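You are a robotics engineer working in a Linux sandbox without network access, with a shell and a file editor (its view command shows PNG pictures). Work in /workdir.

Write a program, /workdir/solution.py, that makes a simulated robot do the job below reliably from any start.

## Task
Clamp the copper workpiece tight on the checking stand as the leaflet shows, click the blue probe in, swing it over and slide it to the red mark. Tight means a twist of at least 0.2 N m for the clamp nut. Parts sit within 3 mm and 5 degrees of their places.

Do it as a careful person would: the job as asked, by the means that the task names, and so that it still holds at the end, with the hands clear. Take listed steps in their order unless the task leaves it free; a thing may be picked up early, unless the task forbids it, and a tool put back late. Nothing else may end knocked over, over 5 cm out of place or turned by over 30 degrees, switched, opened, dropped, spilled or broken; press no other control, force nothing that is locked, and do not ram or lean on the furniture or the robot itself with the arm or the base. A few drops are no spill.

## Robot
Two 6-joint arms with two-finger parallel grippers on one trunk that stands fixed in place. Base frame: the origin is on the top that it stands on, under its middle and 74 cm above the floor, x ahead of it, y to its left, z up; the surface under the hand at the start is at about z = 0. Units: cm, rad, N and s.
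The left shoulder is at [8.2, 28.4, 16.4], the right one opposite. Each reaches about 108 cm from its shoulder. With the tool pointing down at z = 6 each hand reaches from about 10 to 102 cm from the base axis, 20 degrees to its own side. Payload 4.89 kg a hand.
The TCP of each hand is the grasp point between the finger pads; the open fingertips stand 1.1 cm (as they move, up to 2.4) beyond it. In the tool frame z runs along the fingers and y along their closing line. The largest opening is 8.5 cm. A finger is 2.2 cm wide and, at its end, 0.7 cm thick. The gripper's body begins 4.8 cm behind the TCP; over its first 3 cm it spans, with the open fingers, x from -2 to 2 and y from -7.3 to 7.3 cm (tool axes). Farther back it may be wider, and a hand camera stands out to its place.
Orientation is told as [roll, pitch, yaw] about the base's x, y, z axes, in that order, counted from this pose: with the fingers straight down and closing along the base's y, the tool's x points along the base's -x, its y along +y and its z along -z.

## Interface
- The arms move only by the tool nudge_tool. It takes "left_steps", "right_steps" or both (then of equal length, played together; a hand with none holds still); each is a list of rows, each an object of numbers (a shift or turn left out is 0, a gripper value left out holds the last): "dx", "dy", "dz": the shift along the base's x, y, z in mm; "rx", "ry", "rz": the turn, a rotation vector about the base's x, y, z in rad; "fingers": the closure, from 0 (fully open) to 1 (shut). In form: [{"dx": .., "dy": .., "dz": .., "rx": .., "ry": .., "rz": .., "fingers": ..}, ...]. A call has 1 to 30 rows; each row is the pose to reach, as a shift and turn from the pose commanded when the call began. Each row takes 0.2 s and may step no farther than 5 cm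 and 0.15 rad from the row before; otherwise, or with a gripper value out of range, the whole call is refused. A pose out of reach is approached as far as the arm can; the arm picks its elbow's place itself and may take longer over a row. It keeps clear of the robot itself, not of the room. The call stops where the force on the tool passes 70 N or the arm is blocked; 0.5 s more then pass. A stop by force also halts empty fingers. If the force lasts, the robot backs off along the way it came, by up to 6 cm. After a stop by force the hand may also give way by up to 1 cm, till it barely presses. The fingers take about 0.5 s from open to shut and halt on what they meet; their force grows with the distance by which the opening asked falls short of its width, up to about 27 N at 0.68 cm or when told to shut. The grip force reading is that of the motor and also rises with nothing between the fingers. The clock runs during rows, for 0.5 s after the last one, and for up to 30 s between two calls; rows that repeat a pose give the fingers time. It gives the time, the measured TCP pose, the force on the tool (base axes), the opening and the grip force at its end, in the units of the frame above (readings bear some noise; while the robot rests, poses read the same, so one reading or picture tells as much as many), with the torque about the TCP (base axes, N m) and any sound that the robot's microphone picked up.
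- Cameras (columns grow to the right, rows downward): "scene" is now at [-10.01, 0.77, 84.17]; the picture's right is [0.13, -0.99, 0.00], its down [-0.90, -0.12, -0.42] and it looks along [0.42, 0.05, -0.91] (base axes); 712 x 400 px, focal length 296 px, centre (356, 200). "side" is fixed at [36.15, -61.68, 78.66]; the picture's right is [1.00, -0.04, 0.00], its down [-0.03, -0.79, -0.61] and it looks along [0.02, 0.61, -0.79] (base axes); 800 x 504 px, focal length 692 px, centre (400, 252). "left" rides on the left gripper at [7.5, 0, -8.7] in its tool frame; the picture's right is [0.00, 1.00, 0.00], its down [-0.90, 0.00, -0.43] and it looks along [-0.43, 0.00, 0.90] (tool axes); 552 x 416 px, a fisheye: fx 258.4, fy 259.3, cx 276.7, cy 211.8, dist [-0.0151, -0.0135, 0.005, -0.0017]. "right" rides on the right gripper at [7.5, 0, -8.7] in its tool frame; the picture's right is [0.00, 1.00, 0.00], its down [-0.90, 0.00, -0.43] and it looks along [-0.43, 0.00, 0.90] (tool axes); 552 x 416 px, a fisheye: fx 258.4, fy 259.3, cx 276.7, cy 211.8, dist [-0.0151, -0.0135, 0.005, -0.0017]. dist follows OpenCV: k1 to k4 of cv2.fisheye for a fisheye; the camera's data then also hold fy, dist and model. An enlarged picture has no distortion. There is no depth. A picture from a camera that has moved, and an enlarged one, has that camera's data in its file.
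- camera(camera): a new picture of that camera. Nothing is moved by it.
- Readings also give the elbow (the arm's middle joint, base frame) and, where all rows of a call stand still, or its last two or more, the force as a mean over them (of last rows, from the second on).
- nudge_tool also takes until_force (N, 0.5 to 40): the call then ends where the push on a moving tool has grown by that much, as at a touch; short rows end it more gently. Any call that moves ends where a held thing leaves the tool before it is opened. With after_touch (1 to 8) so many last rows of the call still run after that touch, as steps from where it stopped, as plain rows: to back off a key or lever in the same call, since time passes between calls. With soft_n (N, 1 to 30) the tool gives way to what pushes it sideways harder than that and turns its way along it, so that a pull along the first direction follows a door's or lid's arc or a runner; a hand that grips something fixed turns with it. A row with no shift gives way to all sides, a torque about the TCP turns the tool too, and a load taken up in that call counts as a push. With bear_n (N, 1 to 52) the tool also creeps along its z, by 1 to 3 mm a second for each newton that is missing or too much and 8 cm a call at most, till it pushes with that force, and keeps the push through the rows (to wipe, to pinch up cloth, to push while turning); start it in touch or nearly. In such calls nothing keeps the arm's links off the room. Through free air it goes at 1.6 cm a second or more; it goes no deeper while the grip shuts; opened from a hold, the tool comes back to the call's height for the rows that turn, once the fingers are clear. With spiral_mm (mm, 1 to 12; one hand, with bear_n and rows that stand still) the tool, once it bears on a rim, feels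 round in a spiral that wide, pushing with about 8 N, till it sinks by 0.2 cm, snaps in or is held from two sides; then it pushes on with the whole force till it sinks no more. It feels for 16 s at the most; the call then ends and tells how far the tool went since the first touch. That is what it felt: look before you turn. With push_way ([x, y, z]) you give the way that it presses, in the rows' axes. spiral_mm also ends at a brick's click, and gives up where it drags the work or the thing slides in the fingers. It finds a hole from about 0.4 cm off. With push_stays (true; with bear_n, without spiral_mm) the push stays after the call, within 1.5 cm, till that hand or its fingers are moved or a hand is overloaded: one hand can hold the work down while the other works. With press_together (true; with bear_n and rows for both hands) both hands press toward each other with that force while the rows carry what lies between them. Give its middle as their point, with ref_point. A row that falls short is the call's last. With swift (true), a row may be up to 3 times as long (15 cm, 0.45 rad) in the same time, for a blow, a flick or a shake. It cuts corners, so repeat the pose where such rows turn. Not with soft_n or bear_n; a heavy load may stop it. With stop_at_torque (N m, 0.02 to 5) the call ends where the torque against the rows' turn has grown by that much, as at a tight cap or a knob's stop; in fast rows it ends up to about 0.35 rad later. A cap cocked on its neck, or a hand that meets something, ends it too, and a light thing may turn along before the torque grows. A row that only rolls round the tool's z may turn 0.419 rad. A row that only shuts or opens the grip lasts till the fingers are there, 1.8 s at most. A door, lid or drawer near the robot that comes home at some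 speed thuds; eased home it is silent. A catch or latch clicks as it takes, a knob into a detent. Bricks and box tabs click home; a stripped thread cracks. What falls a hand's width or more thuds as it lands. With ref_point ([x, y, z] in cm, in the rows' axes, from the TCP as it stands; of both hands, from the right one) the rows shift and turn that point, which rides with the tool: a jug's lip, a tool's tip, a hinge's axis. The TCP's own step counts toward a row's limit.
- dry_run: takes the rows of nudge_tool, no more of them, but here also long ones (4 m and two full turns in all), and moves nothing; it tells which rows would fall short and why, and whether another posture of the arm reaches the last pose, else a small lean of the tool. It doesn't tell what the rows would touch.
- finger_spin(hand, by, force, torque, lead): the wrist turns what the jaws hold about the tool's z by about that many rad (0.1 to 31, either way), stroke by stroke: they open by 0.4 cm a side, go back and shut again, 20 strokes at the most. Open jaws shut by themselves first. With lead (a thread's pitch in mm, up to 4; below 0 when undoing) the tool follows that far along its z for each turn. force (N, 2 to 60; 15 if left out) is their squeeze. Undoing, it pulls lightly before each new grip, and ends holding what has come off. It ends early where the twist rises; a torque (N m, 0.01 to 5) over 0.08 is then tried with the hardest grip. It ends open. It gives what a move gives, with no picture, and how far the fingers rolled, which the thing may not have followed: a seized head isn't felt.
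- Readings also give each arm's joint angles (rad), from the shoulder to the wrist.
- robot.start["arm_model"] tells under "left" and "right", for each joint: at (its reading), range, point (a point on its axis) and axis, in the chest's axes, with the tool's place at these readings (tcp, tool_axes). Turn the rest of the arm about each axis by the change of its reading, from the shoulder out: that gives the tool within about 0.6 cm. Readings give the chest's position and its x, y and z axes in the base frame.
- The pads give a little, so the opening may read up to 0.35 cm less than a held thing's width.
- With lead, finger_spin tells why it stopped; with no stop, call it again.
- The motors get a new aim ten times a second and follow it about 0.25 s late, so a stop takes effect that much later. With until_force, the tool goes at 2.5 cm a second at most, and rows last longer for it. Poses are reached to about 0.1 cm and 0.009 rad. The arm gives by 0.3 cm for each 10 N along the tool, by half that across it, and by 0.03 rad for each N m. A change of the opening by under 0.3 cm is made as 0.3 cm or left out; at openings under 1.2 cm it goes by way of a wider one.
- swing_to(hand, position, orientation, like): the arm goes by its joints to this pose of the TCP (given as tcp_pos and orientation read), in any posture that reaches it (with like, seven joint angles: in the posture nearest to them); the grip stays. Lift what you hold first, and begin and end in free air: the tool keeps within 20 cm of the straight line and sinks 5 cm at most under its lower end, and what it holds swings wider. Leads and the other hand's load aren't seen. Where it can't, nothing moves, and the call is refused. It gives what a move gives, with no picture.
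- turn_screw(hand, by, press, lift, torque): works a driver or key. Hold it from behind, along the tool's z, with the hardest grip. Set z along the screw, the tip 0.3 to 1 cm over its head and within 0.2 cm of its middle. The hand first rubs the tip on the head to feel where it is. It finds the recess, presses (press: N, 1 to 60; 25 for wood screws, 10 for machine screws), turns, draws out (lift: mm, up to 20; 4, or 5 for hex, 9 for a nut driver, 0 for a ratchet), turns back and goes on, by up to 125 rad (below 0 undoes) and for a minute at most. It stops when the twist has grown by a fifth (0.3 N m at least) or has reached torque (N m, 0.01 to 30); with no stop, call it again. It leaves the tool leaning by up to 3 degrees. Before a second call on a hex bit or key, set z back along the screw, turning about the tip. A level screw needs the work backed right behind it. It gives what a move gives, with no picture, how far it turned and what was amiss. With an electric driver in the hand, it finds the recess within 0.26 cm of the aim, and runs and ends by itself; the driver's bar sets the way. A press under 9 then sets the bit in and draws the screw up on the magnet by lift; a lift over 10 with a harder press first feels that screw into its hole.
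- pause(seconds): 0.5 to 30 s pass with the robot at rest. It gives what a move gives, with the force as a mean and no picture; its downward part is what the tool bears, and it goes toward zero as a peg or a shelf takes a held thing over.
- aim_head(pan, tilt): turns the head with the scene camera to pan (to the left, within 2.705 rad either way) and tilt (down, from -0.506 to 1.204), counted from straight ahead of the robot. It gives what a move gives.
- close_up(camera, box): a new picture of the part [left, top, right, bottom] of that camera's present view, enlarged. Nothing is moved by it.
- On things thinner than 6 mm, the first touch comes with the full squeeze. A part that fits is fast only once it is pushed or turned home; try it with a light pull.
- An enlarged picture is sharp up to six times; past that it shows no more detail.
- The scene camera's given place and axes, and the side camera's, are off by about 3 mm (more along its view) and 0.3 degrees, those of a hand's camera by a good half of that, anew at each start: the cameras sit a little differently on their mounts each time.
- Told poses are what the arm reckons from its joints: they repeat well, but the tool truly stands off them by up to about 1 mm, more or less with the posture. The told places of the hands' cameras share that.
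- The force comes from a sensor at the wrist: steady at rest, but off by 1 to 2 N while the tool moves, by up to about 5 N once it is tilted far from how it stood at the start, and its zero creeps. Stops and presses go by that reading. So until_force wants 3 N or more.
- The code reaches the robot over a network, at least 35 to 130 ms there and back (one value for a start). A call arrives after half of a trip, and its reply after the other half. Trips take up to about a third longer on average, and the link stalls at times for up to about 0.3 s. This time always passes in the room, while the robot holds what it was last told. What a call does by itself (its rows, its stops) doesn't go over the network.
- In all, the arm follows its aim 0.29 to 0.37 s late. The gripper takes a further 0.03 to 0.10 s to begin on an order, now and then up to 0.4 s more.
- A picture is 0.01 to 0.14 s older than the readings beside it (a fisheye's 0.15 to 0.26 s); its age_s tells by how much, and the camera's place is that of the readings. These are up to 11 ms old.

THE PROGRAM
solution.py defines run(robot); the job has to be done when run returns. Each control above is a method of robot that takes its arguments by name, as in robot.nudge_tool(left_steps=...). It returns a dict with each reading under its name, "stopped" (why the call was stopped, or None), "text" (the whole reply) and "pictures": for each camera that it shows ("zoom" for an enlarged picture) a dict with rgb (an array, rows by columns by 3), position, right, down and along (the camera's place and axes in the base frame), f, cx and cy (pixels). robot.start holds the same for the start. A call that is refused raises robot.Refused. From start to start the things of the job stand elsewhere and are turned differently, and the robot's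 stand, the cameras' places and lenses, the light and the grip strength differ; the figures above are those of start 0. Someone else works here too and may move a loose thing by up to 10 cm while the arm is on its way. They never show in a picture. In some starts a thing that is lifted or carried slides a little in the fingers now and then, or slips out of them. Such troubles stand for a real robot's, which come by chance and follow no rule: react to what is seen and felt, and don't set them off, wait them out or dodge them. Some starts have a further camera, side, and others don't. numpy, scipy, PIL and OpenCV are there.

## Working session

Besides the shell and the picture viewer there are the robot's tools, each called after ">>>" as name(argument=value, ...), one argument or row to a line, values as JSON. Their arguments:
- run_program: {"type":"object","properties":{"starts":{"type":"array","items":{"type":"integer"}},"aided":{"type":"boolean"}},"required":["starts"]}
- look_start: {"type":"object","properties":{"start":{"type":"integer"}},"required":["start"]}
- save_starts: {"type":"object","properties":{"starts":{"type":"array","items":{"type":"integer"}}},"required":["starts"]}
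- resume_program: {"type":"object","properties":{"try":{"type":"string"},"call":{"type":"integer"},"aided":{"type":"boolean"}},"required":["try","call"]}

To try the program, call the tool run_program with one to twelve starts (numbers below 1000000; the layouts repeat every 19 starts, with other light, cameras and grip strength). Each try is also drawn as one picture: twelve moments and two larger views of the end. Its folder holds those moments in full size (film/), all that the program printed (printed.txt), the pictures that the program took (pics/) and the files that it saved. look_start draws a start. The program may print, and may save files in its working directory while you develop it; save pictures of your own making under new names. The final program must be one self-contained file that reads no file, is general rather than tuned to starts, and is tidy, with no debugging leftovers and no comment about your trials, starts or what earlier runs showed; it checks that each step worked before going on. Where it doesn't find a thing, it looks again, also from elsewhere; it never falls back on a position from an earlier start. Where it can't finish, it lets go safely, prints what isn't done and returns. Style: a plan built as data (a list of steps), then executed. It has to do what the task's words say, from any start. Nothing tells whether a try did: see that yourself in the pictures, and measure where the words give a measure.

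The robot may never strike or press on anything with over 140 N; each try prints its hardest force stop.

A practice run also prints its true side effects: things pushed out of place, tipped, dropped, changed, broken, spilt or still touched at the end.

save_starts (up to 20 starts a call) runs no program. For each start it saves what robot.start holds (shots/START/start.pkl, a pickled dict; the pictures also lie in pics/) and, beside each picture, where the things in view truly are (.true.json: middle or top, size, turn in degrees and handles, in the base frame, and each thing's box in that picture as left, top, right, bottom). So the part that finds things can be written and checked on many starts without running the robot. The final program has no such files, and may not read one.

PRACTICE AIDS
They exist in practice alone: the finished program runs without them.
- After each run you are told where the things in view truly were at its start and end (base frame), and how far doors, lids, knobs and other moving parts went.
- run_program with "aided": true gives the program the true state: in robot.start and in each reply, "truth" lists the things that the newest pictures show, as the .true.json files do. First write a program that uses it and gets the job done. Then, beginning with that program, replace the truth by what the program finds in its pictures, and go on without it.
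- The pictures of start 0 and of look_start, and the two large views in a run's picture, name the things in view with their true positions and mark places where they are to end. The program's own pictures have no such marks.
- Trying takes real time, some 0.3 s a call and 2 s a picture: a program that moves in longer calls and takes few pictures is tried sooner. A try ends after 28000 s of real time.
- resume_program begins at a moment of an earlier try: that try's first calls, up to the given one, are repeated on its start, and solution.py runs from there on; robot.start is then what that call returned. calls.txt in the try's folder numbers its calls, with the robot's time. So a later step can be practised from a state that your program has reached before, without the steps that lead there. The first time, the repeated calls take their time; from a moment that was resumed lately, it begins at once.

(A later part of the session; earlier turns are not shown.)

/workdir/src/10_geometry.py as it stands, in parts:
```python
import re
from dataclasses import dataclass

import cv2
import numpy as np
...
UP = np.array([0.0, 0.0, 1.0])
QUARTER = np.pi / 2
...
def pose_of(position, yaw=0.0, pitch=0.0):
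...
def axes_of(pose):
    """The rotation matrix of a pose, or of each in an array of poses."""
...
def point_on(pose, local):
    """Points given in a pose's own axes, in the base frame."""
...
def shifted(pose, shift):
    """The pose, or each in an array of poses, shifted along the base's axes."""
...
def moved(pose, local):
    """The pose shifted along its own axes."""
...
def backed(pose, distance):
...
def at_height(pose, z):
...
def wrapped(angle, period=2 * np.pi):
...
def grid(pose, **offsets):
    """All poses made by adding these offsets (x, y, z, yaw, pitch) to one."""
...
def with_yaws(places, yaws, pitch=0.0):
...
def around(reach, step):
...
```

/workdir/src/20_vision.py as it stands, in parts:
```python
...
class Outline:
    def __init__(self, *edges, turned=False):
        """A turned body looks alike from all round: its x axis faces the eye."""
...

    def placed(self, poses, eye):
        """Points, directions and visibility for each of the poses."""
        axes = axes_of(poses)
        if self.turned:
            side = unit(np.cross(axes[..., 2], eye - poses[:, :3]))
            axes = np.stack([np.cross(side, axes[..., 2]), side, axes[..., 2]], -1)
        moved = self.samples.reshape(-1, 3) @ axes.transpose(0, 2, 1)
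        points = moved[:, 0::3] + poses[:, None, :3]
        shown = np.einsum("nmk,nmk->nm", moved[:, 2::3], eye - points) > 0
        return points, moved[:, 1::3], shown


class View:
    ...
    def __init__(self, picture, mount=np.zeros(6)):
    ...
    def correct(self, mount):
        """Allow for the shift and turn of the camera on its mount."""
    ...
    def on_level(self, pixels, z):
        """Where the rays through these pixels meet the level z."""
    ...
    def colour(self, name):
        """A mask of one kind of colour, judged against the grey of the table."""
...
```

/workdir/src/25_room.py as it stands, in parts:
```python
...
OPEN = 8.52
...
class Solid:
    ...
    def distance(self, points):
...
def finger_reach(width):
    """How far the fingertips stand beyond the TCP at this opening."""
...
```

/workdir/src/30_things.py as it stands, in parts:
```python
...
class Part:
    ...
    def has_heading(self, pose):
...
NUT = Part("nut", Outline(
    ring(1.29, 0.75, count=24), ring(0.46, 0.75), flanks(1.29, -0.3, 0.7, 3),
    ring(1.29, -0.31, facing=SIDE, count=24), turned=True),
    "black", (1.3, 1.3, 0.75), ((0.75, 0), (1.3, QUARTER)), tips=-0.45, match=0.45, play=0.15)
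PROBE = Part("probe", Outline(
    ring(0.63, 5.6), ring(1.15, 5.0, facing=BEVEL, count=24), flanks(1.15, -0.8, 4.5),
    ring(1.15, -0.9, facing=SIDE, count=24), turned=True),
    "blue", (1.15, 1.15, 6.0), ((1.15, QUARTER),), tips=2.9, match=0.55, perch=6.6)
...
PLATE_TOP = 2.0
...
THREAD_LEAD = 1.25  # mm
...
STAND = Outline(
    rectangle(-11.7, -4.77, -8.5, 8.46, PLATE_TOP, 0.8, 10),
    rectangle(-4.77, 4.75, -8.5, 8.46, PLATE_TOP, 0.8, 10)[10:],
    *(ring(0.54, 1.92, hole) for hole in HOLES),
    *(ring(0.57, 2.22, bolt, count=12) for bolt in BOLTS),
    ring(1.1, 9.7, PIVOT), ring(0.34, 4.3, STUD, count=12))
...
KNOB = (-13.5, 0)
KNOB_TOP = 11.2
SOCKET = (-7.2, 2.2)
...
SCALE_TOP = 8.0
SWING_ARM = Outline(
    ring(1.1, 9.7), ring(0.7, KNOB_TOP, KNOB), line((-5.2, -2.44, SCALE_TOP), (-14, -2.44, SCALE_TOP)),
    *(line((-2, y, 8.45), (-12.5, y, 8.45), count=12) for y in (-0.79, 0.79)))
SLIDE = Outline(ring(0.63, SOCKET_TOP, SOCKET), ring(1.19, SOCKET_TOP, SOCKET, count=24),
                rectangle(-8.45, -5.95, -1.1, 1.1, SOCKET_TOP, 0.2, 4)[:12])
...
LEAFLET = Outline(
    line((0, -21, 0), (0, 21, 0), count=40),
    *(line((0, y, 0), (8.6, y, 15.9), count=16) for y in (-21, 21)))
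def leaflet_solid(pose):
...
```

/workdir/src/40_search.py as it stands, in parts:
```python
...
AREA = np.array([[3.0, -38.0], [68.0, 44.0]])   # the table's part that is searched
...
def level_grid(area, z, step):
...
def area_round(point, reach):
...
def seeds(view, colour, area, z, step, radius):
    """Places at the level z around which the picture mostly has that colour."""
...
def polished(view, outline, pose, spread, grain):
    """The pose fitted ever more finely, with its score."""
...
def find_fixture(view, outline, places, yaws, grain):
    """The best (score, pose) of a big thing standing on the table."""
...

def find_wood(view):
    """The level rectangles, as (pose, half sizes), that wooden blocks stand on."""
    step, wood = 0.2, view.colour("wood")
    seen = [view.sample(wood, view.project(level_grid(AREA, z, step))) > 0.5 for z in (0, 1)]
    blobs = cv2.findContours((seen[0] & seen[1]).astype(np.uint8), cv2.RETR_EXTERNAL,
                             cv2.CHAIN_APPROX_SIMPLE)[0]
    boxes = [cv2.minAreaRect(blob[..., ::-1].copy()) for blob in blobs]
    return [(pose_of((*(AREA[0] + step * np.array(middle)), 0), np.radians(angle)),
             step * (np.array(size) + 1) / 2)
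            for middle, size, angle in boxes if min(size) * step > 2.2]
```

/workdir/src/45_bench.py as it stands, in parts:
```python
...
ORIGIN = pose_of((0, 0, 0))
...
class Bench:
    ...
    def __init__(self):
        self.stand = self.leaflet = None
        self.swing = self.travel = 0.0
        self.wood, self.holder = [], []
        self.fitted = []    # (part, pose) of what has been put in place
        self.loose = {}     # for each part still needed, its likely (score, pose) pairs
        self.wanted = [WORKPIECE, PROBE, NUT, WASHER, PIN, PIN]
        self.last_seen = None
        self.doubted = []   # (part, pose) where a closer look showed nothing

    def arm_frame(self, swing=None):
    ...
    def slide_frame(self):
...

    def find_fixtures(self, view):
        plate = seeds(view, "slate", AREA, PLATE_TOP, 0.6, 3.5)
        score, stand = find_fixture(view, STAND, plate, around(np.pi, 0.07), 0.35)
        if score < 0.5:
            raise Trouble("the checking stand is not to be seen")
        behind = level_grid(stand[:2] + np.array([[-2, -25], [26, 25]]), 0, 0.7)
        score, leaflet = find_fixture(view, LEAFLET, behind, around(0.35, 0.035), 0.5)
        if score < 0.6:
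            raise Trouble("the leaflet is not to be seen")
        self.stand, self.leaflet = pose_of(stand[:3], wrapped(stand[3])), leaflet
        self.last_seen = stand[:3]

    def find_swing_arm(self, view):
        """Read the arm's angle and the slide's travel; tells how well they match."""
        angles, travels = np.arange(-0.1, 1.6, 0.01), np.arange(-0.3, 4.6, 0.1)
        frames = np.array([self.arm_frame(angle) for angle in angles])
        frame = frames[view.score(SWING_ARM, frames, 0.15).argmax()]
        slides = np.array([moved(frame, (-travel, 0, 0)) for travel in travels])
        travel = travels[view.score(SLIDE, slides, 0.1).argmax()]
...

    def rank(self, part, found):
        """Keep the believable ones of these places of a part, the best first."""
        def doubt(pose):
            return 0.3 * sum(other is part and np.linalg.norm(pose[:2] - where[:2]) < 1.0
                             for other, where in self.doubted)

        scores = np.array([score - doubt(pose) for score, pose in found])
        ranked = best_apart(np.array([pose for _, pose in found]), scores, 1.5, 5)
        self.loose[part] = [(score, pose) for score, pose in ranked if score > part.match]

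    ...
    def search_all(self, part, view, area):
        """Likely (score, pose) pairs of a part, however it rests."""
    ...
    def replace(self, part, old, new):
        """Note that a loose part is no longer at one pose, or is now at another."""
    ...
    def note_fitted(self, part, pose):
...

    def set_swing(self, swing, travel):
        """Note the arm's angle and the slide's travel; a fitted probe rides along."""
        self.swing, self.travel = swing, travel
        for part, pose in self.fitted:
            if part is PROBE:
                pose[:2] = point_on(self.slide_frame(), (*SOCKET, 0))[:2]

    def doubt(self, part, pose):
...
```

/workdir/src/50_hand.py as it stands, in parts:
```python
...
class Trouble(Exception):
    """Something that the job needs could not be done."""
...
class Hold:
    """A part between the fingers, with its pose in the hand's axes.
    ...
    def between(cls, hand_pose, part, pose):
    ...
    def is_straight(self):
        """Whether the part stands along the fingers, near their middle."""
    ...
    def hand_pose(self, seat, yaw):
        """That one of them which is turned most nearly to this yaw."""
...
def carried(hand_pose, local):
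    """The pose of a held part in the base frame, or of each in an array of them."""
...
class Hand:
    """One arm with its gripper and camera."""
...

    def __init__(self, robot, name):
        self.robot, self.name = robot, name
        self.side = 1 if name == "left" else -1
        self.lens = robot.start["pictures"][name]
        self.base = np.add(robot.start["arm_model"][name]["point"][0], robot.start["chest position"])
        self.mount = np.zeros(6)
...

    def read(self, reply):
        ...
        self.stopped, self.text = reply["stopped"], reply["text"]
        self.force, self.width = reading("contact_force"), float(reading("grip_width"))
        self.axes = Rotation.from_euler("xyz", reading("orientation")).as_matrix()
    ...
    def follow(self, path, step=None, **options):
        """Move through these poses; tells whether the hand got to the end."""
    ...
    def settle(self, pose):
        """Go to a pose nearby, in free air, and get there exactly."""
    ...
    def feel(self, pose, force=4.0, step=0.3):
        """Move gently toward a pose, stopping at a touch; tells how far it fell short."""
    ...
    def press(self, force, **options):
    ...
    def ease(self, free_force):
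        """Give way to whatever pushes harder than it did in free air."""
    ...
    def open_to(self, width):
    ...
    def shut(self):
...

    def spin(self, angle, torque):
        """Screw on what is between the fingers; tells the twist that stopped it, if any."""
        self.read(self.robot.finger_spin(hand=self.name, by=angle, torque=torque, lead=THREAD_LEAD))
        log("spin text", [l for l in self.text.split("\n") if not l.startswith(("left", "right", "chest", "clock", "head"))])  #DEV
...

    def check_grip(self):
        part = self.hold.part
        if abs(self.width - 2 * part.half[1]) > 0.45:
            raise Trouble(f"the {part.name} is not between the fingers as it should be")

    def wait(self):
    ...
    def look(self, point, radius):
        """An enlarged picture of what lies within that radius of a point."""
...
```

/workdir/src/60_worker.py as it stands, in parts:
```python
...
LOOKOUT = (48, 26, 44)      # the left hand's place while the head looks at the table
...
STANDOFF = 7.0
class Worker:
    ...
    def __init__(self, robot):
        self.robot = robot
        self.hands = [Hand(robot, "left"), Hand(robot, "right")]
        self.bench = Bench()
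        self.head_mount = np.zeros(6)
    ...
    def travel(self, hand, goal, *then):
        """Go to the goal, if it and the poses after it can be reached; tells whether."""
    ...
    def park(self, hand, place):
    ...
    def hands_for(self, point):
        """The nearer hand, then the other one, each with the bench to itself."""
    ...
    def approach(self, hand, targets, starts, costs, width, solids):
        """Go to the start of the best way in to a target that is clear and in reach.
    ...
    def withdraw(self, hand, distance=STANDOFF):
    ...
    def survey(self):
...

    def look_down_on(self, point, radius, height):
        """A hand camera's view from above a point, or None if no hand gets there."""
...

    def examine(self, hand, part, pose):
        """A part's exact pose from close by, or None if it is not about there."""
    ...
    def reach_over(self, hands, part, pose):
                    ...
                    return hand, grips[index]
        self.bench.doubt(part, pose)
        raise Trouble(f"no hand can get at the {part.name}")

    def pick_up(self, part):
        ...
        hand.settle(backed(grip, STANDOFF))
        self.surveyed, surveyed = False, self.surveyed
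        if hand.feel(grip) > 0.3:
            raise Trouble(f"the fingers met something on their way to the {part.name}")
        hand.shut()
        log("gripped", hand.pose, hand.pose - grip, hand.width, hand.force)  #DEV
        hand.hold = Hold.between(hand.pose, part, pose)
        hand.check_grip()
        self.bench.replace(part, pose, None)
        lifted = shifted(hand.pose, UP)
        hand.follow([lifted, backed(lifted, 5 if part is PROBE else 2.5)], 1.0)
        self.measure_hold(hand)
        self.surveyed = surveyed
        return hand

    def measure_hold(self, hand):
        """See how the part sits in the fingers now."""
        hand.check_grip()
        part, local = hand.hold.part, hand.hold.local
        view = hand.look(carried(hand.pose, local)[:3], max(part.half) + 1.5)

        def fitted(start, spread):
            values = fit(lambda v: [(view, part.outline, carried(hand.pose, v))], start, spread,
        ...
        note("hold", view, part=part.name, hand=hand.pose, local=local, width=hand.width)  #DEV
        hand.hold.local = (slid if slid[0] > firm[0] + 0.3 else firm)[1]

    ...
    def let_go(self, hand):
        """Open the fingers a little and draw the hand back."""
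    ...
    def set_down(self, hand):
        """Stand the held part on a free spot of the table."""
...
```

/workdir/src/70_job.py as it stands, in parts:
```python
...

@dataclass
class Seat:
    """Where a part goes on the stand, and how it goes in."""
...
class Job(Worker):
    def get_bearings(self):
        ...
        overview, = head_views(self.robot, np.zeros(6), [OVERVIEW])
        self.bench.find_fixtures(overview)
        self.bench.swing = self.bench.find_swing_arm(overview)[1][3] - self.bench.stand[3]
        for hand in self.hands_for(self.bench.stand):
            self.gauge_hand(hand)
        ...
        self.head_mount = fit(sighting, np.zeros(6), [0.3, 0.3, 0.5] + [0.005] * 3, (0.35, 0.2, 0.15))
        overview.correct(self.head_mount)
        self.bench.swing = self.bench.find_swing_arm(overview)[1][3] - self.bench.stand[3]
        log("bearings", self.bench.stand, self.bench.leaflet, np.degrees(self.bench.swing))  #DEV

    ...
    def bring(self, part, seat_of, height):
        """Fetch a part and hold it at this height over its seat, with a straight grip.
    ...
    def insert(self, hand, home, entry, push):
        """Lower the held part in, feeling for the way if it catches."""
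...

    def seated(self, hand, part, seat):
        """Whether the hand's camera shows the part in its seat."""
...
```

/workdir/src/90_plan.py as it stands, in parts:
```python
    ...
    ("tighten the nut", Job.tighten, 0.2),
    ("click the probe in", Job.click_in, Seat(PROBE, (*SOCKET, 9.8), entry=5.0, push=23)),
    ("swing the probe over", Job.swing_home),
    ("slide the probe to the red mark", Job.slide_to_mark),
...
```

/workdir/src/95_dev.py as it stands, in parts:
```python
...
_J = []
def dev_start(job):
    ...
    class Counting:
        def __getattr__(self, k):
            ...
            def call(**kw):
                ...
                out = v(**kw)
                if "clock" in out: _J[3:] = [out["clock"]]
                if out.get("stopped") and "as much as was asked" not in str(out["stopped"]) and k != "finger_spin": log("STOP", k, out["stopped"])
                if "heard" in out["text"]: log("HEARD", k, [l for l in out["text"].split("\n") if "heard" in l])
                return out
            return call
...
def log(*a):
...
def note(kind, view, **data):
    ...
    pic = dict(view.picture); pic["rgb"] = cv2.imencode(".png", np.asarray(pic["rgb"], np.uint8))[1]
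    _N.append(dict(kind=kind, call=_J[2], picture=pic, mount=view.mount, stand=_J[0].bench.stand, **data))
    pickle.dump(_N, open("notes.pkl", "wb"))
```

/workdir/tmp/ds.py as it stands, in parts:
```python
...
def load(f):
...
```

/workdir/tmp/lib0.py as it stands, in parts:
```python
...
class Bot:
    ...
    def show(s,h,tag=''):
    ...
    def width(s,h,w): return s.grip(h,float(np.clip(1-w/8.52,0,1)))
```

View /workdir/tmp/m.png

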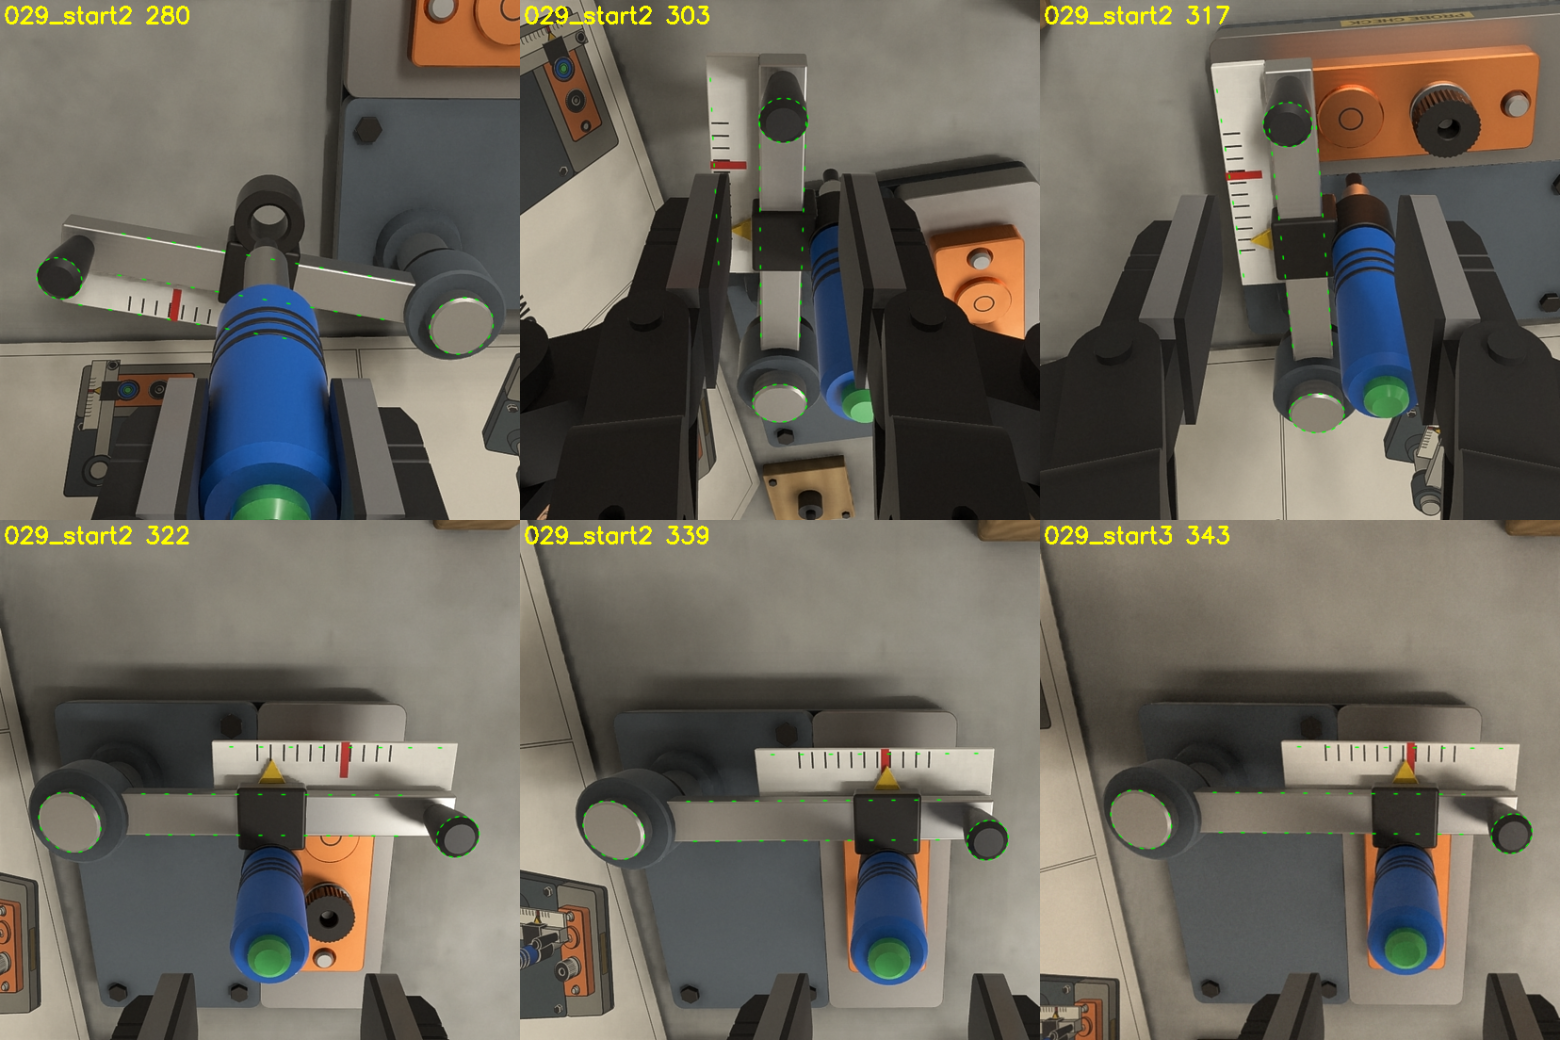

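```bash
cd /workdir; python3 -c "
import json
for t in json.load(open('runs/027_start20/truth.json')): print(t)
"; cat runs/029_start3/pics/444_zoom.json | head -c 600; python3 - <<'E'
import pickle
s=pickle.load(open('/workdir/shots/0/start.pkl','rb')); print(s.keys())
E
grep -h "grasp_force\|grip force" -r runs/027_start*/printed.txt | head -3; head -5 runs/027_start20/printed.txt | cut -c1-200
```

```text
{'name': 'locating pin', 'centre': [15.1, -9.7, 1.5], 'size': [1.0, 1.0, 3.0], 'yaw': 178.0, 'tilt': 0, 'foot_top_z': [0.0, 3.0]}
{'name': 'locating pin', 'centre': [22.9, -2.1, 1.5], 'size': [1.0, 1.0, 3.0], 'yaw': -150.0, 'tilt': 0, 'foot_top_z': [0.0, 3.0]}
{'name': 'copper test workpiece', 'centre': [17.3, 6.2, 0.8], 'size': [11.4, 4.4, 1.6], 'yaw': -111.0, 'tilt': 0, 'foot_top_z': [0.0, 1.6]}
{'name': 'clamp washer', 'centre': [44.5, 5.5, 2.1], 'size': [2.6, 2.6, 0.4], 'yaw': -90.0, 'tilt': 0, 'foot_top_z': [1.9, 2.3]}
{'name': 'clamp nut', 'centre': [36.4, 17.6, 0.8], 'size': [2.6, 2.6, 1.5], 'yaw': -95.0, 'tilt': 0, 'foot_top_z': [0.0, 1.5]}
{'name': 'gauging probe', 'centre': [27.0, -28.0, 6.6], 'size': [2.3, 2.3, 12.0], 'yaw': -90.0, 'tilt': 0, 'foot_top_z': [0.6, 12.6]}
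{'name': 'swing arm', 'centre': [42.3, -20.3, 8.0], 'handles': [[40.7, -28.2, 10.4]], 'moves': 'turns', 'axis': [0.0, 0.0, 1.0], 'pivot': [43.0, -14.9, 0.0], 'now': 80.0, 'shut_open': [0.0, 80.0]}
{'name': 'probe slide', 'centre': [40.9, -21.8, 7.9], 'handles': [[41.7, -22.0, 8.2]], 'moves': 'slides', 'axis': [-0.17, -0.98, 0.0], 'now': 0.0, 'shut_open': [0.0, 4.2]}
{'name': 'probe leaflet', 'centre': [60.6, -5.5, 13.3], 'size': [42.0, 19.3, 26.5], 'yaw': -88.0, 'tilt': 0, 'foot_top_z': [0.0, 26.5]}
{'name': 'notebook', 'centre': [60.0, 30.0, 0.7], 'size': [15.5, 21.0, 1.3], 'yaw': -84.0, 'tilt': 0, 'foot_top_z': [0.0, 1.3]}
{"position": [33.18, -15.15, 28.83], "right": [-1.0, -0.0042, -0.0029], "down": [-0.0051, 0.902, 0.4316], "along": [0.0008, 0.4316, -0.9021], "f": 551.5, "cx": 388.2, "cy": 425.8, "age_s": 0.229}dict_keys(['stopped', 'text', 'clock', 'left_tcp_pos', 'left_orientation', 'left_contact_force', 'left_moment', 'left_grip_width', 'left_grasp_force', 'left_joint angles', 'left_elbow', 'right_tcp_pos', 'right_orientation', 'right_contact_force', 'right_moment', 'right_grip_width', 'right_grasp_force', 'right_joint angles', 'right_elbow', 'chest position', 'chest axes', 'head pan, tilt', 'pictures', 'arm_model'])
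```

```bash
cd /workdir; python3 - <<'E'
import re
def sub(f, old, new):
    s=open(f).read(); assert s.count(old)==1, (f, old, s.count(old)); open(f,'w').write(s.replace(old,new))

# vision: outline above a level
sub('src/20_vision.py','''    def placed(self, poses, eye):''','''    def above(self, z):
        """The outline of a thing that is hidden up to that level."""
        return Outline(self.samples[self.samples[:, 0, 2] > z], turned=self.turned)

    def placed(self, poses, eye):''')

# bench
s=open('src/45_bench.py').read()
a=s.index('    def find_fixtures'); b=s.index('    def rank(')
s=s[:a]+'''    def find_fixtures(self, view):
        """Look for the stand and the leaflet; tells whether both show."""
        plate = seeds(view, "slate", AREA, PLATE_TOP, 0.6, 3.5)
        score, stand = find_fixture(view, STAND, plate, around(np.pi, 0.07), 0.35)
        if score < 0.5:
            return False
        behind = level_grid(stand[:2] + np.array([[-2, -25], [26, 25]]), 0, 0.7)
        score, self.leaflet = find_fixture(view, LEAFLET, behind, around(0.35, 0.035), 0.5)
        self.stand = pose_of(stand[:3], wrapped(stand[3]))
        return score > 0.6

    def find_swing_arm(self, view):
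        """The (score, frame) of the swing arm."""
        frames = np.array([self.arm_frame(angle) for angle in np.arange(-0.1, 1.6, 0.01)])
        frame = frames[view.score(SWING_ARM, frames, 0.15).argmax()]
        return polished(view, SWING_ARM, frame, [0.1, 0.1, 0, 0.03, 0], 0.12)

'''+s[b:]
s=s.replace("        self.last_seen = None\n","        self.lost_at = None     # where the part in hand was last known to be\n")
open('src/45_bench.py','w').write(s)

sub('src/40_search.py','''def find_wood(view):''','''def find_slide(view, arm):
    """The (score, frame) of the slide on the arm, while its socket is empty."""
    frames = np.array([moved(arm, (-travel, 0, 0)) for travel in np.arange(-0.3, 4.6, 0.1)])
    frame = frames[view.score(SLIDE, frames, 0.1).argmax()]
    return polished(view, SLIDE, frame, [0.05, 0.05, 0, 0, 0], 0.08)


def place_on_scale(view, arm, colour):
    """How far out along the arm's scale a colour shows, or None."""
    pixels = np.argwhere(view.colour(colour))[:, ::-1]
    along, across, _ = ((view.on_level(pixels, SCALE_TOP) - arm[:3]) @ axes_of(arm)).T
    places = -along[(along > -13) & (along < -5) & (across > -2.3) & (across < -1.0)]
    return np.median(places) if len(places) > 10 else None


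def find_wood(view):''')

# hand
sub('src/50_hand.py','''    def spin(self, angle, torque):
        """Screw on what is between the fingers; tells the twist that stopped it, if any."""
        self.read(self.robot.finger_spin(hand=self.name, by=angle, torque=torque, lead=THREAD_LEAD))''','''    def spin(self, angle, squeeze, torque):
        """Screw on what is between the fingers; tells the twist that stopped it, if any."""
        self.read(self.robot.finger_spin(hand=self.name, by=angle, force=squeeze, torque=torque,
                                         lead=THREAD_LEAD))''')
sub('src/50_hand.py','''    def check_grip(self):
        part = self.hold.part
        if abs(self.width - 2 * part.half[1]) > 0.45:
            raise Trouble(f"the {part.name} is not between the fingers as it should be")
''','''    def spans(self, part):
        """Whether the fingers' opening is that part's width."""
        return abs(self.width - 2 * part.half[1]) < 0.45

    def check_grip(self):
        if not self.spans(self.hold.part):
            raise Trouble(f"the {self.hold.part.name} has slipped in the fingers")
''')

# worker
s=open('src/60_worker.py').read()
a=s.index('    def look_down_on'); b=s.index('    def examine(')
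s=s[:a]+'''    def look_round(self, part, spot):
        """Look for a part with a hand's camera, from above a spot on the table."""
        poses = np.vstack([with_yaws((spot + 22 * UP)[None], around(2.4, 0.4), lean) for lean in (0, 0.3)])
        poses = shifted(poses, -0.7 * (axes_of(poses) @ Hand.CAMERA) * [1, 1, 0])
        bench = self.bench
        for hand in self.hands_for(spot):
            hand.open_to(OPEN)
            if self.approach(hand, poses, poses, 3 * poses[:, 4], OPEN, bench.solids()) is not None:
                view = hand.look(spot, 14)
                found = bench.search_all(part, view, area_round(spot, 13))
                bench.rank(part, found + bench.loose[part])
                log("look round", spot, [(round(float(s), 2), q.round(1).tolist()) for s, q in bench.loose[part]])  #DEV
                note("round", view, part=part.name, hand=hand.pose, spot=spot)  #DEV
                return

    def locate(self, part):
        """The likeliest pose of a loose part, looked for all over the table if need be."""
        bench = self.bench
        if not self.surveyed:
            self.survey()
        start, bench.lost_at = bench.lost_at, None
        if start is None:
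            start = bench.stand[:3]
        else:
            self.look_round(part, start)
        spots = start + grid(ORIGIN, x=around(64, 16), y=around(80, 16))[:, :3]
        spots = spots[((spots[:, :2] > AREA[0]) & (spots[:, :2] < AREA[1])).all(1)
                      & (leaflet_solid(bench.leaflet).distance(spots) > -2)]
        for spot in spots[np.argsort(np.linalg.norm(spots - start, axis=1))]:
            if not bench.loose[part]:
                self.look_round(part, spot)
        if not bench.loose[part]:
            self.surveyed, bench.doubted = False, []
            raise Trouble(f"the {part.name} is nowhere to be seen")
        return bench.loose[part][0][1]

    def lose_track(self, pose):
        """Note that a part is somewhere near this pose, and others may have moved."""
        self.bench.lost_at, self.surveyed = pose[:3] * [1, 1, 0], False

'''+s[b:]
open('src/60_worker.py','w').write(s)
sub('src/60_worker.py','''                self.bench.doubt(part, pose)
                self.surveyed = False
''','''                self.bench.doubt(part, pose)
                self.lose_track(pose)
''')
sub('src/60_worker.py','''        self.surveyed, surveyed = False, self.surveyed
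        if hand.feel(grip) > 0.3:
            raise Trouble(f"the fingers met something on their way to the {part.name}")
        hand.shut()
        log("gripped", hand.pose, hand.pose - grip, hand.width, hand.force)  #DEV
        hand.hold = Hold.between(hand.pose, part, pose)
        hand.check_grip()
        self.bench.replace(part, pose, None)
''','''        reached = hand.feel(grip) < 0.3
        if reached:
            hand.shut()
        log("gripped", hand.pose, hand.pose - grip, hand.width, hand.force)  #DEV
        if not (reached and hand.spans(part)):
            self.let_go(hand)
            self.lose_track(pose)
            raise Trouble(f"the fingers did not get round the {part.name}")
        hand.hold = Hold.between(hand.pose, part, pose)
        self.bench.replace(part, pose, None)
''')
sub('src/60_worker.py','''        self.measure_hold(hand)
        self.surveyed = surveyed
        return hand''','''        self.measure_hold(hand)
        return hand''')
sub('src/60_worker.py','''        hand.hold.local = (slid if slid[0] > firm[0] + 0.3 else firm)[1]''','''        hand.hold.local = (slid if slid[0] > firm[0] + 0.3 else firm)[1] * [1, 0, 1, 1, 1]''')
sub('src/60_worker.py','''        hand.check_grip()
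        part, local = hand.hold.part, hand.hold.local
        view = hand.look(carried(hand.pose, local)[:3], max(part.half) + 1.5)
''','''        part, local = hand.hold.part, hand.hold.local
        view = hand.look(carried(hand.pose, local)[:3], max(part.half) + 1.5)
        hand.check_grip()
''')

# job
sub('src/70_job.py','''        self.bench.find_fixtures(overview)
        self.bench.swing = self.bench.find_swing_arm(overview)[1][3] - self.bench.stand[3]
        for hand''','''        views = chain([overview], (hand.look(np.mean(AREA, 0) @ np.eye(2, 3), 40) for hand in self.hands))
        view = next((view for view in views if self.bench.find_fixtures(view)), None)
        if view is None:
            raise Trouble("the checking stand and the leaflet are not to be seen")
        self.bench.swing = self.bench.find_swing_arm(view)[1][3] - self.bench.stand[3]
        for hand''')
sub('src/70_job.py','''        overview.correct(self.head_mount)
        self.bench.swing = self.bench.find_swing_arm(overview)[1][3] - self.bench.stand[3]
''','''        overview.correct(self.head_mount)
        self.bench.swing = self.bench.find_swing_arm(view)[1][3] - self.bench.stand[3]
''')
sub('src/10_geometry.py','from dataclasses import dataclass\n','from dataclasses import dataclass\nfrom itertools import chain\n')
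s=open('src/70_job.py').read()
a=s.index('    def seated(')
s=s[:a]+'''    def check_seat(self, hand, part, seat):
        """Make sure that the part is in its seat, looking from several sides if need be."""
        outline = part.outline.above(PLATE_TOP - seat[2])
        spread = [0.05, 0.05, 0.3, 0.02 * part.has_heading(seat), 0]
        for pose in hand.pose + np.outer((0, 0.9, -0.9), (0, 0, 0, 1, 0)):
            if np.allclose(pose, hand.pose) or self.travel(hand, pose):
                view = hand.look(seat[:3], max(part.half) + 2)
                score, seen = polished(view, outline, seat, spread, 0.1)
                log("seated", part.name, score, seen - seat)  #DEV
                note("seated", view, part=part.name, hand=hand.pose, pose=seat)  #DEV
                if score > part.match and np.linalg.norm(seen[:3] - seat[:3]) < 0.25:
                    self.bench.note_fitted(part, seat)
                    return
        self.lose_track(seat)
        raise Trouble(f"the {part.name} is not in its place")

    def fit_part(self, seat):
        def seat_of(hand):
            return moved(hand.stand, seat.spot) + [0, 0, 0, seat.yaw, 0]

        hand, yaw = self.bring(seat.part, seat_of, seat.entry + 2)
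        self.insert(hand, hand.hold.hand_pose(seat_of(hand), yaw), seat.entry, seat.push)
        self.let_go(hand)
        self.check_seat(hand, seat.part, seat_of(hand))

    def screw_on(self, seat):
        """Stand the nut on the stud's end, and run it down till it is snug."""
        def seat_of(hand):
            return moved(hand.stand, seat.spot)

        hand, yaw = self.bring(NUT, lambda hand: shifted(seat_of(hand), seat.entry * UP), 2)
        home = hand.hold.hand_pose(seat_of(hand), yaw)
        self.insert(hand, shifted(home, seat.entry * UP), 0, seat.push)
        hand.hold = None
        for _ in range(6):
            twist = hand.spin(12, 15, 0.1)
            log("spin", twist, hand.pose - home, hand.force)  #DEV
            if twist:
                break
            hand.settle(at_height(hand.pose, max(hand.pose[2], home[2] + 0.1)))
        self.withdraw(hand)
        self.check_seat(hand, NUT, seat_of(hand))

    def tighten(self, needed):
        """Turn the nut with the hardest grip till the twist is well over that."""
        nut = self.bench.place_of(NUT)
        hand = min(self.hands, key=lambda hand: np.linalg.norm(hand.pose[:3] - nut[:3]))
        grips = with_yaws((nut[:3] + (finger_reach(2.6) - 0.58) * UP)[None], around(1.6, 0.2))
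        hand.open_to(3.6)
        index = self.approach(hand, grips, backed(grips, 3), 0, 3.6, self.bench.solids(but=nut))
        if index is None or hand.feel(grips[index]) > 0.3:
            raise Trouble("the fingers do not get round the nut")
        twists = []
        while len(twists) < 6 and max(twists, default=0) < 1.4 * needed:
            hand.settle(pose_of(grips[index, :3], hand.pose[3]))
            twists.append(hand.spin(2, 60, 1.5 * needed))
            log("tighten", twists[-1], hand.pose, hand.force)  #DEV
        self.withdraw(hand)
        if max(twists) < needed:
            raise Trouble(f"the nut took a twist of only {max(twists):.2f} N m")

    def watch_swing_arm(self, hand):
        """Read the arm's angle with a hand's camera; returns the view and the arm's frame."""
        bench = self.bench
        view = hand.look(point_on(bench.arm_frame(), (-7, 0, SCALE_TOP)), 9)
        score, frame = bench.find_swing_arm(view)
        log("swing arm", score, frame - bench.arm_frame(0), np.degrees(frame[3] - bench.stand[3]))  #DEV
        note("swing", view, hand=hand.pose, frame=frame)  #DEV
        if score < 0.45:
            raise Trouble("the swing arm is not to be seen clearly")
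        bench.set_swing(frame[3] - bench.stand[3], bench.travel)
        return view, frame

    def click_in(self, seat):
        bench = self.bench
        hand, yaw = self.bring(PROBE, lambda _: moved(bench.slide_frame(), seat.spot), seat.entry + 3)
        view, frame = self.watch_swing_arm(hand)
        score, slide = find_slide(view, frame)
        log("slide", score, slide - frame)  #DEV
        if score < 0.3:
            raise Trouble("the probe's socket is not to be seen clearly")
        bench.set_swing(bench.swing, np.linalg.norm(slide[:2] - frame[:2]))
        socket = moved(slide, seat.spot)
        home = hand.hold.hand_pose(socket, yaw)
        self.insert(hand, home, seat.entry, 8)
        free_force = hand.force
        if hand.hold.is_straight():
            hand.press(seat.push)
            log("click", hand.pose - home, hand.force)  #DEV
            hand.ease(free_force)
        self.let_go(hand)
        self.check_seat(hand, PROBE, socket)

    def press_home(self, push):
        """If the probe's catch has not been heard to take, press on the probe's end."""
        top = shifted(self.bench.place_of(PROBE), (PROBE.half[2] + finger_reach(0)) * UP)
        tops = with_yaws(top[None, :3], around(1.6, 0.4))
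        if self.clicked():
            return
        for hand in self.hands_for(top):
            hand.shut()
            solids = self.bench.solids(but=self.bench.place_of(PROBE))
            index = self.approach(hand, tops, backed(tops, 3), 0, 0, solids)
            if index is not None:
                hand.feel(backed(tops[index], -0.5))
                hand.press(push)
                log("press home", hand.pose - tops[index], hand.force)  #DEV
                self.withdraw(hand, 3)
                break
        if not self.clicked():
            raise Trouble("the probe has not clicked in")

    def clicked(self):
        """Whether the last thing heard from the probe's catch was that it took."""
        return [sound for sound in self.sounds if sound in ("snap", "pop")][-1:] == ["snap"]

    def swing_home(self):
        bench = self.bench

        def at_knob(swing):
            return moved(bench.arm_frame(swing), (*KNOB, KNOB_TOP + 0.8))

        for hand in self.hands_for(at_knob(bench.swing)):
            hand.open_to(2.4)
            over = backed(at_knob(bench.swing), 6)
            if self.travel(hand, over, *(at_knob(swing) for swing in np.linspace(bench.swing, 0, 4))):
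                break
        else:
            raise Trouble("no hand can swing the arm")
        self.watch_swing_arm(hand)
        hand.settle(backed(at_knob(bench.swing), 3))
        hand.wait()
        free_force = hand.force
        if hand.feel(at_knob(bench.swing)) > 0.3:
            raise Trouble("the fingers do not get round the knob")
        arc = [*np.arange(bench.swing, 0.05, -0.035), *np.arange(0.05, -0.1, -0.01)]
        hand.play(np.array([at_knob(swing) for swing in arc]), until_force=7)
        log("swung", hand.pose - at_knob(0), hand.force - free_force, bool(hand.stopped))  #DEV
        hand.ease(free_force)
        bench.set_swing(max(hand.pose[3] - bench.stand[3], 0), bench.travel)
        self.let_go(hand)
        self.watch_swing_arm(hand)
        if abs(bench.swing) > SWING_SLACK:
            raise Trouble("the arm has not swung all the way")

    def way_to_mark(self, hand):
        """How far outward the slide has to go for its pointer to meet the red mark."""
        view, frame = self.watch_swing_arm(hand)
        mark, pointer = (place_on_scale(view, frame, colour) for colour in ("red", "yellow"))
        log("mark", mark, pointer)  #DEV
        if mark is None or pointer is None:
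            raise Trouble("the pointer and the red mark are not to be seen")
        self.bench.set_swing(self.bench.swing, pointer + SOCKET[0])
        return mark - pointer

    def slide_to_mark(self):
        """Push the probe along with the open fingers either side of it."""
        bench, play = self.bench, 0.5

        def at_probe(way=0.0):
            return moved(bench.slide_frame(), (SOCKET[0] - way, SOCKET[1], 12.6)) + [0, 0, 0, QUARTER, 0]

        for hand in self.hands_for(shifted(at_probe(), (0, -20, 0))):
            hand.open_to(2 * (PROBE.half[1] + play))
            if self.travel(hand, backed(at_probe(), STANDOFF), at_probe()):
                break
        else:
            raise Trouble("no hand can reach the probe")
        way, lags = self.way_to_mark(hand), {1: play - 0.1, -1: play - 0.1}
        for _ in range(5):
            if abs(way) < 0.07:
                break
            direction, goal = np.sign(way), at_probe(way)
            hand.settle(backed(at_probe(), 6))
            if hand.feel(at_probe()) > 0.3:
                raise Trouble("the fingers do not get round the probe")
            hand.feel(at_probe(way + direction * lags[direction]), 10, 0.15)
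            log("slid", hand.pose - goal, hand.force)  #DEV
            hand.follow([goal, backed(goal, STANDOFF)], 1.0)
            way = self.way_to_mark(hand)
            lags[direction] += np.clip(direction * way, -0.2, 0.2)
        if abs(way) > 0.15:
            raise Trouble("the pointer does not stay at the red mark")

    def clear_hands(self):
        for hand in sorted(self.hands, key=lambda hand: hand.pose[2]):
            self.park(hand, LOOKOUT)

    def recover(self):
        """After a step has gone wrong: empty the hands safely and draw them back."""
        for hand in self.hands:
            hand.wait()
            if hand.hold and hand.width < 0.4:
                hand.hold = None
                self.lose_track(hand.pose)
            if hand.hold:
                hand.follow([shifted(hand.pose, 3 * UP)], 1.0)
                self.set_down(hand)
            elif hand.pose[2] < 25:
                hand.follow([backed(hand.pose, STANDOFF)], 2.0)


'''
s=s.replace('''@dataclass
class Seat:''','''SWING_SLACK = 0.015     # rad


@dataclass
class Seat:''')
open('src/70_job.py','w').write(s)
sub('src/45_bench.py','''    def set_swing(self''','''    def place_of(self, part):
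        return next(pose for other, pose in self.fitted if other is part)

    def set_swing(self''')
sub('src/50_hand.py','''    def __init__(self, robot, name):
        self.robot, self.name = robot, name
''','''    def __init__(self, robot, name, sounds):
        self.robot, self.name, self.sounds = robot, name, sounds
''')
sub('src/50_hand.py','''        self.force, self.width = reading''','''        self.sounds += re.findall(r"\\w+", " ".join(re.findall(r"heard: (.*)", self.text)))
        self.force, self.width = reading''')
sub('src/60_worker.py','''        self.hands = [Hand(robot, "left"), Hand(robot, "right")]
''','''        self.sounds = []
        self.hands = [Hand(robot, name, self.sounds) for name in ("left", "right")]
''')
sub('src/90_plan.py','''    ("click the probe in", Job.click_in, Seat(PROBE, (*SOCKET, 9.8), entry=5.0, push=23)),
''','''    ("put the probe in its socket", Job.click_in, Seat(PROBE, (*SOCKET, 9.8), entry=5.0, push=23)),
    ("see that the probe has clicked in", Job.press_home, 28),
''')
sub('src/95_dev.py','''                if "clock" in out: _J[3:] = [out["clock"]]
''','''                if "clock" in out: _J[3:] = [out["clock"]]
                if out.get("truth"): _T[:] = out["truth"]
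                _G[:] = [out.get("left_grasp_force"), out.get("right_grasp_force")]
''')
sub('src/95_dev.py','_J = []\n','_J = []\n_T = []\n_G = []\n')
sub('src/95_dev.py','stand=_J[0].bench.stand,','stand=_J[0].bench.stand, truth=list(_T),')
sub('src/60_worker.py','log("gripped", hand.pose, hand.pose - grip, hand.width, hand.force)','log("gripped", hand.pose, hand.pose - grip, hand.width, hand.force, _G)')
E
sh tmp/build.sh
```

```text
(no output)
```

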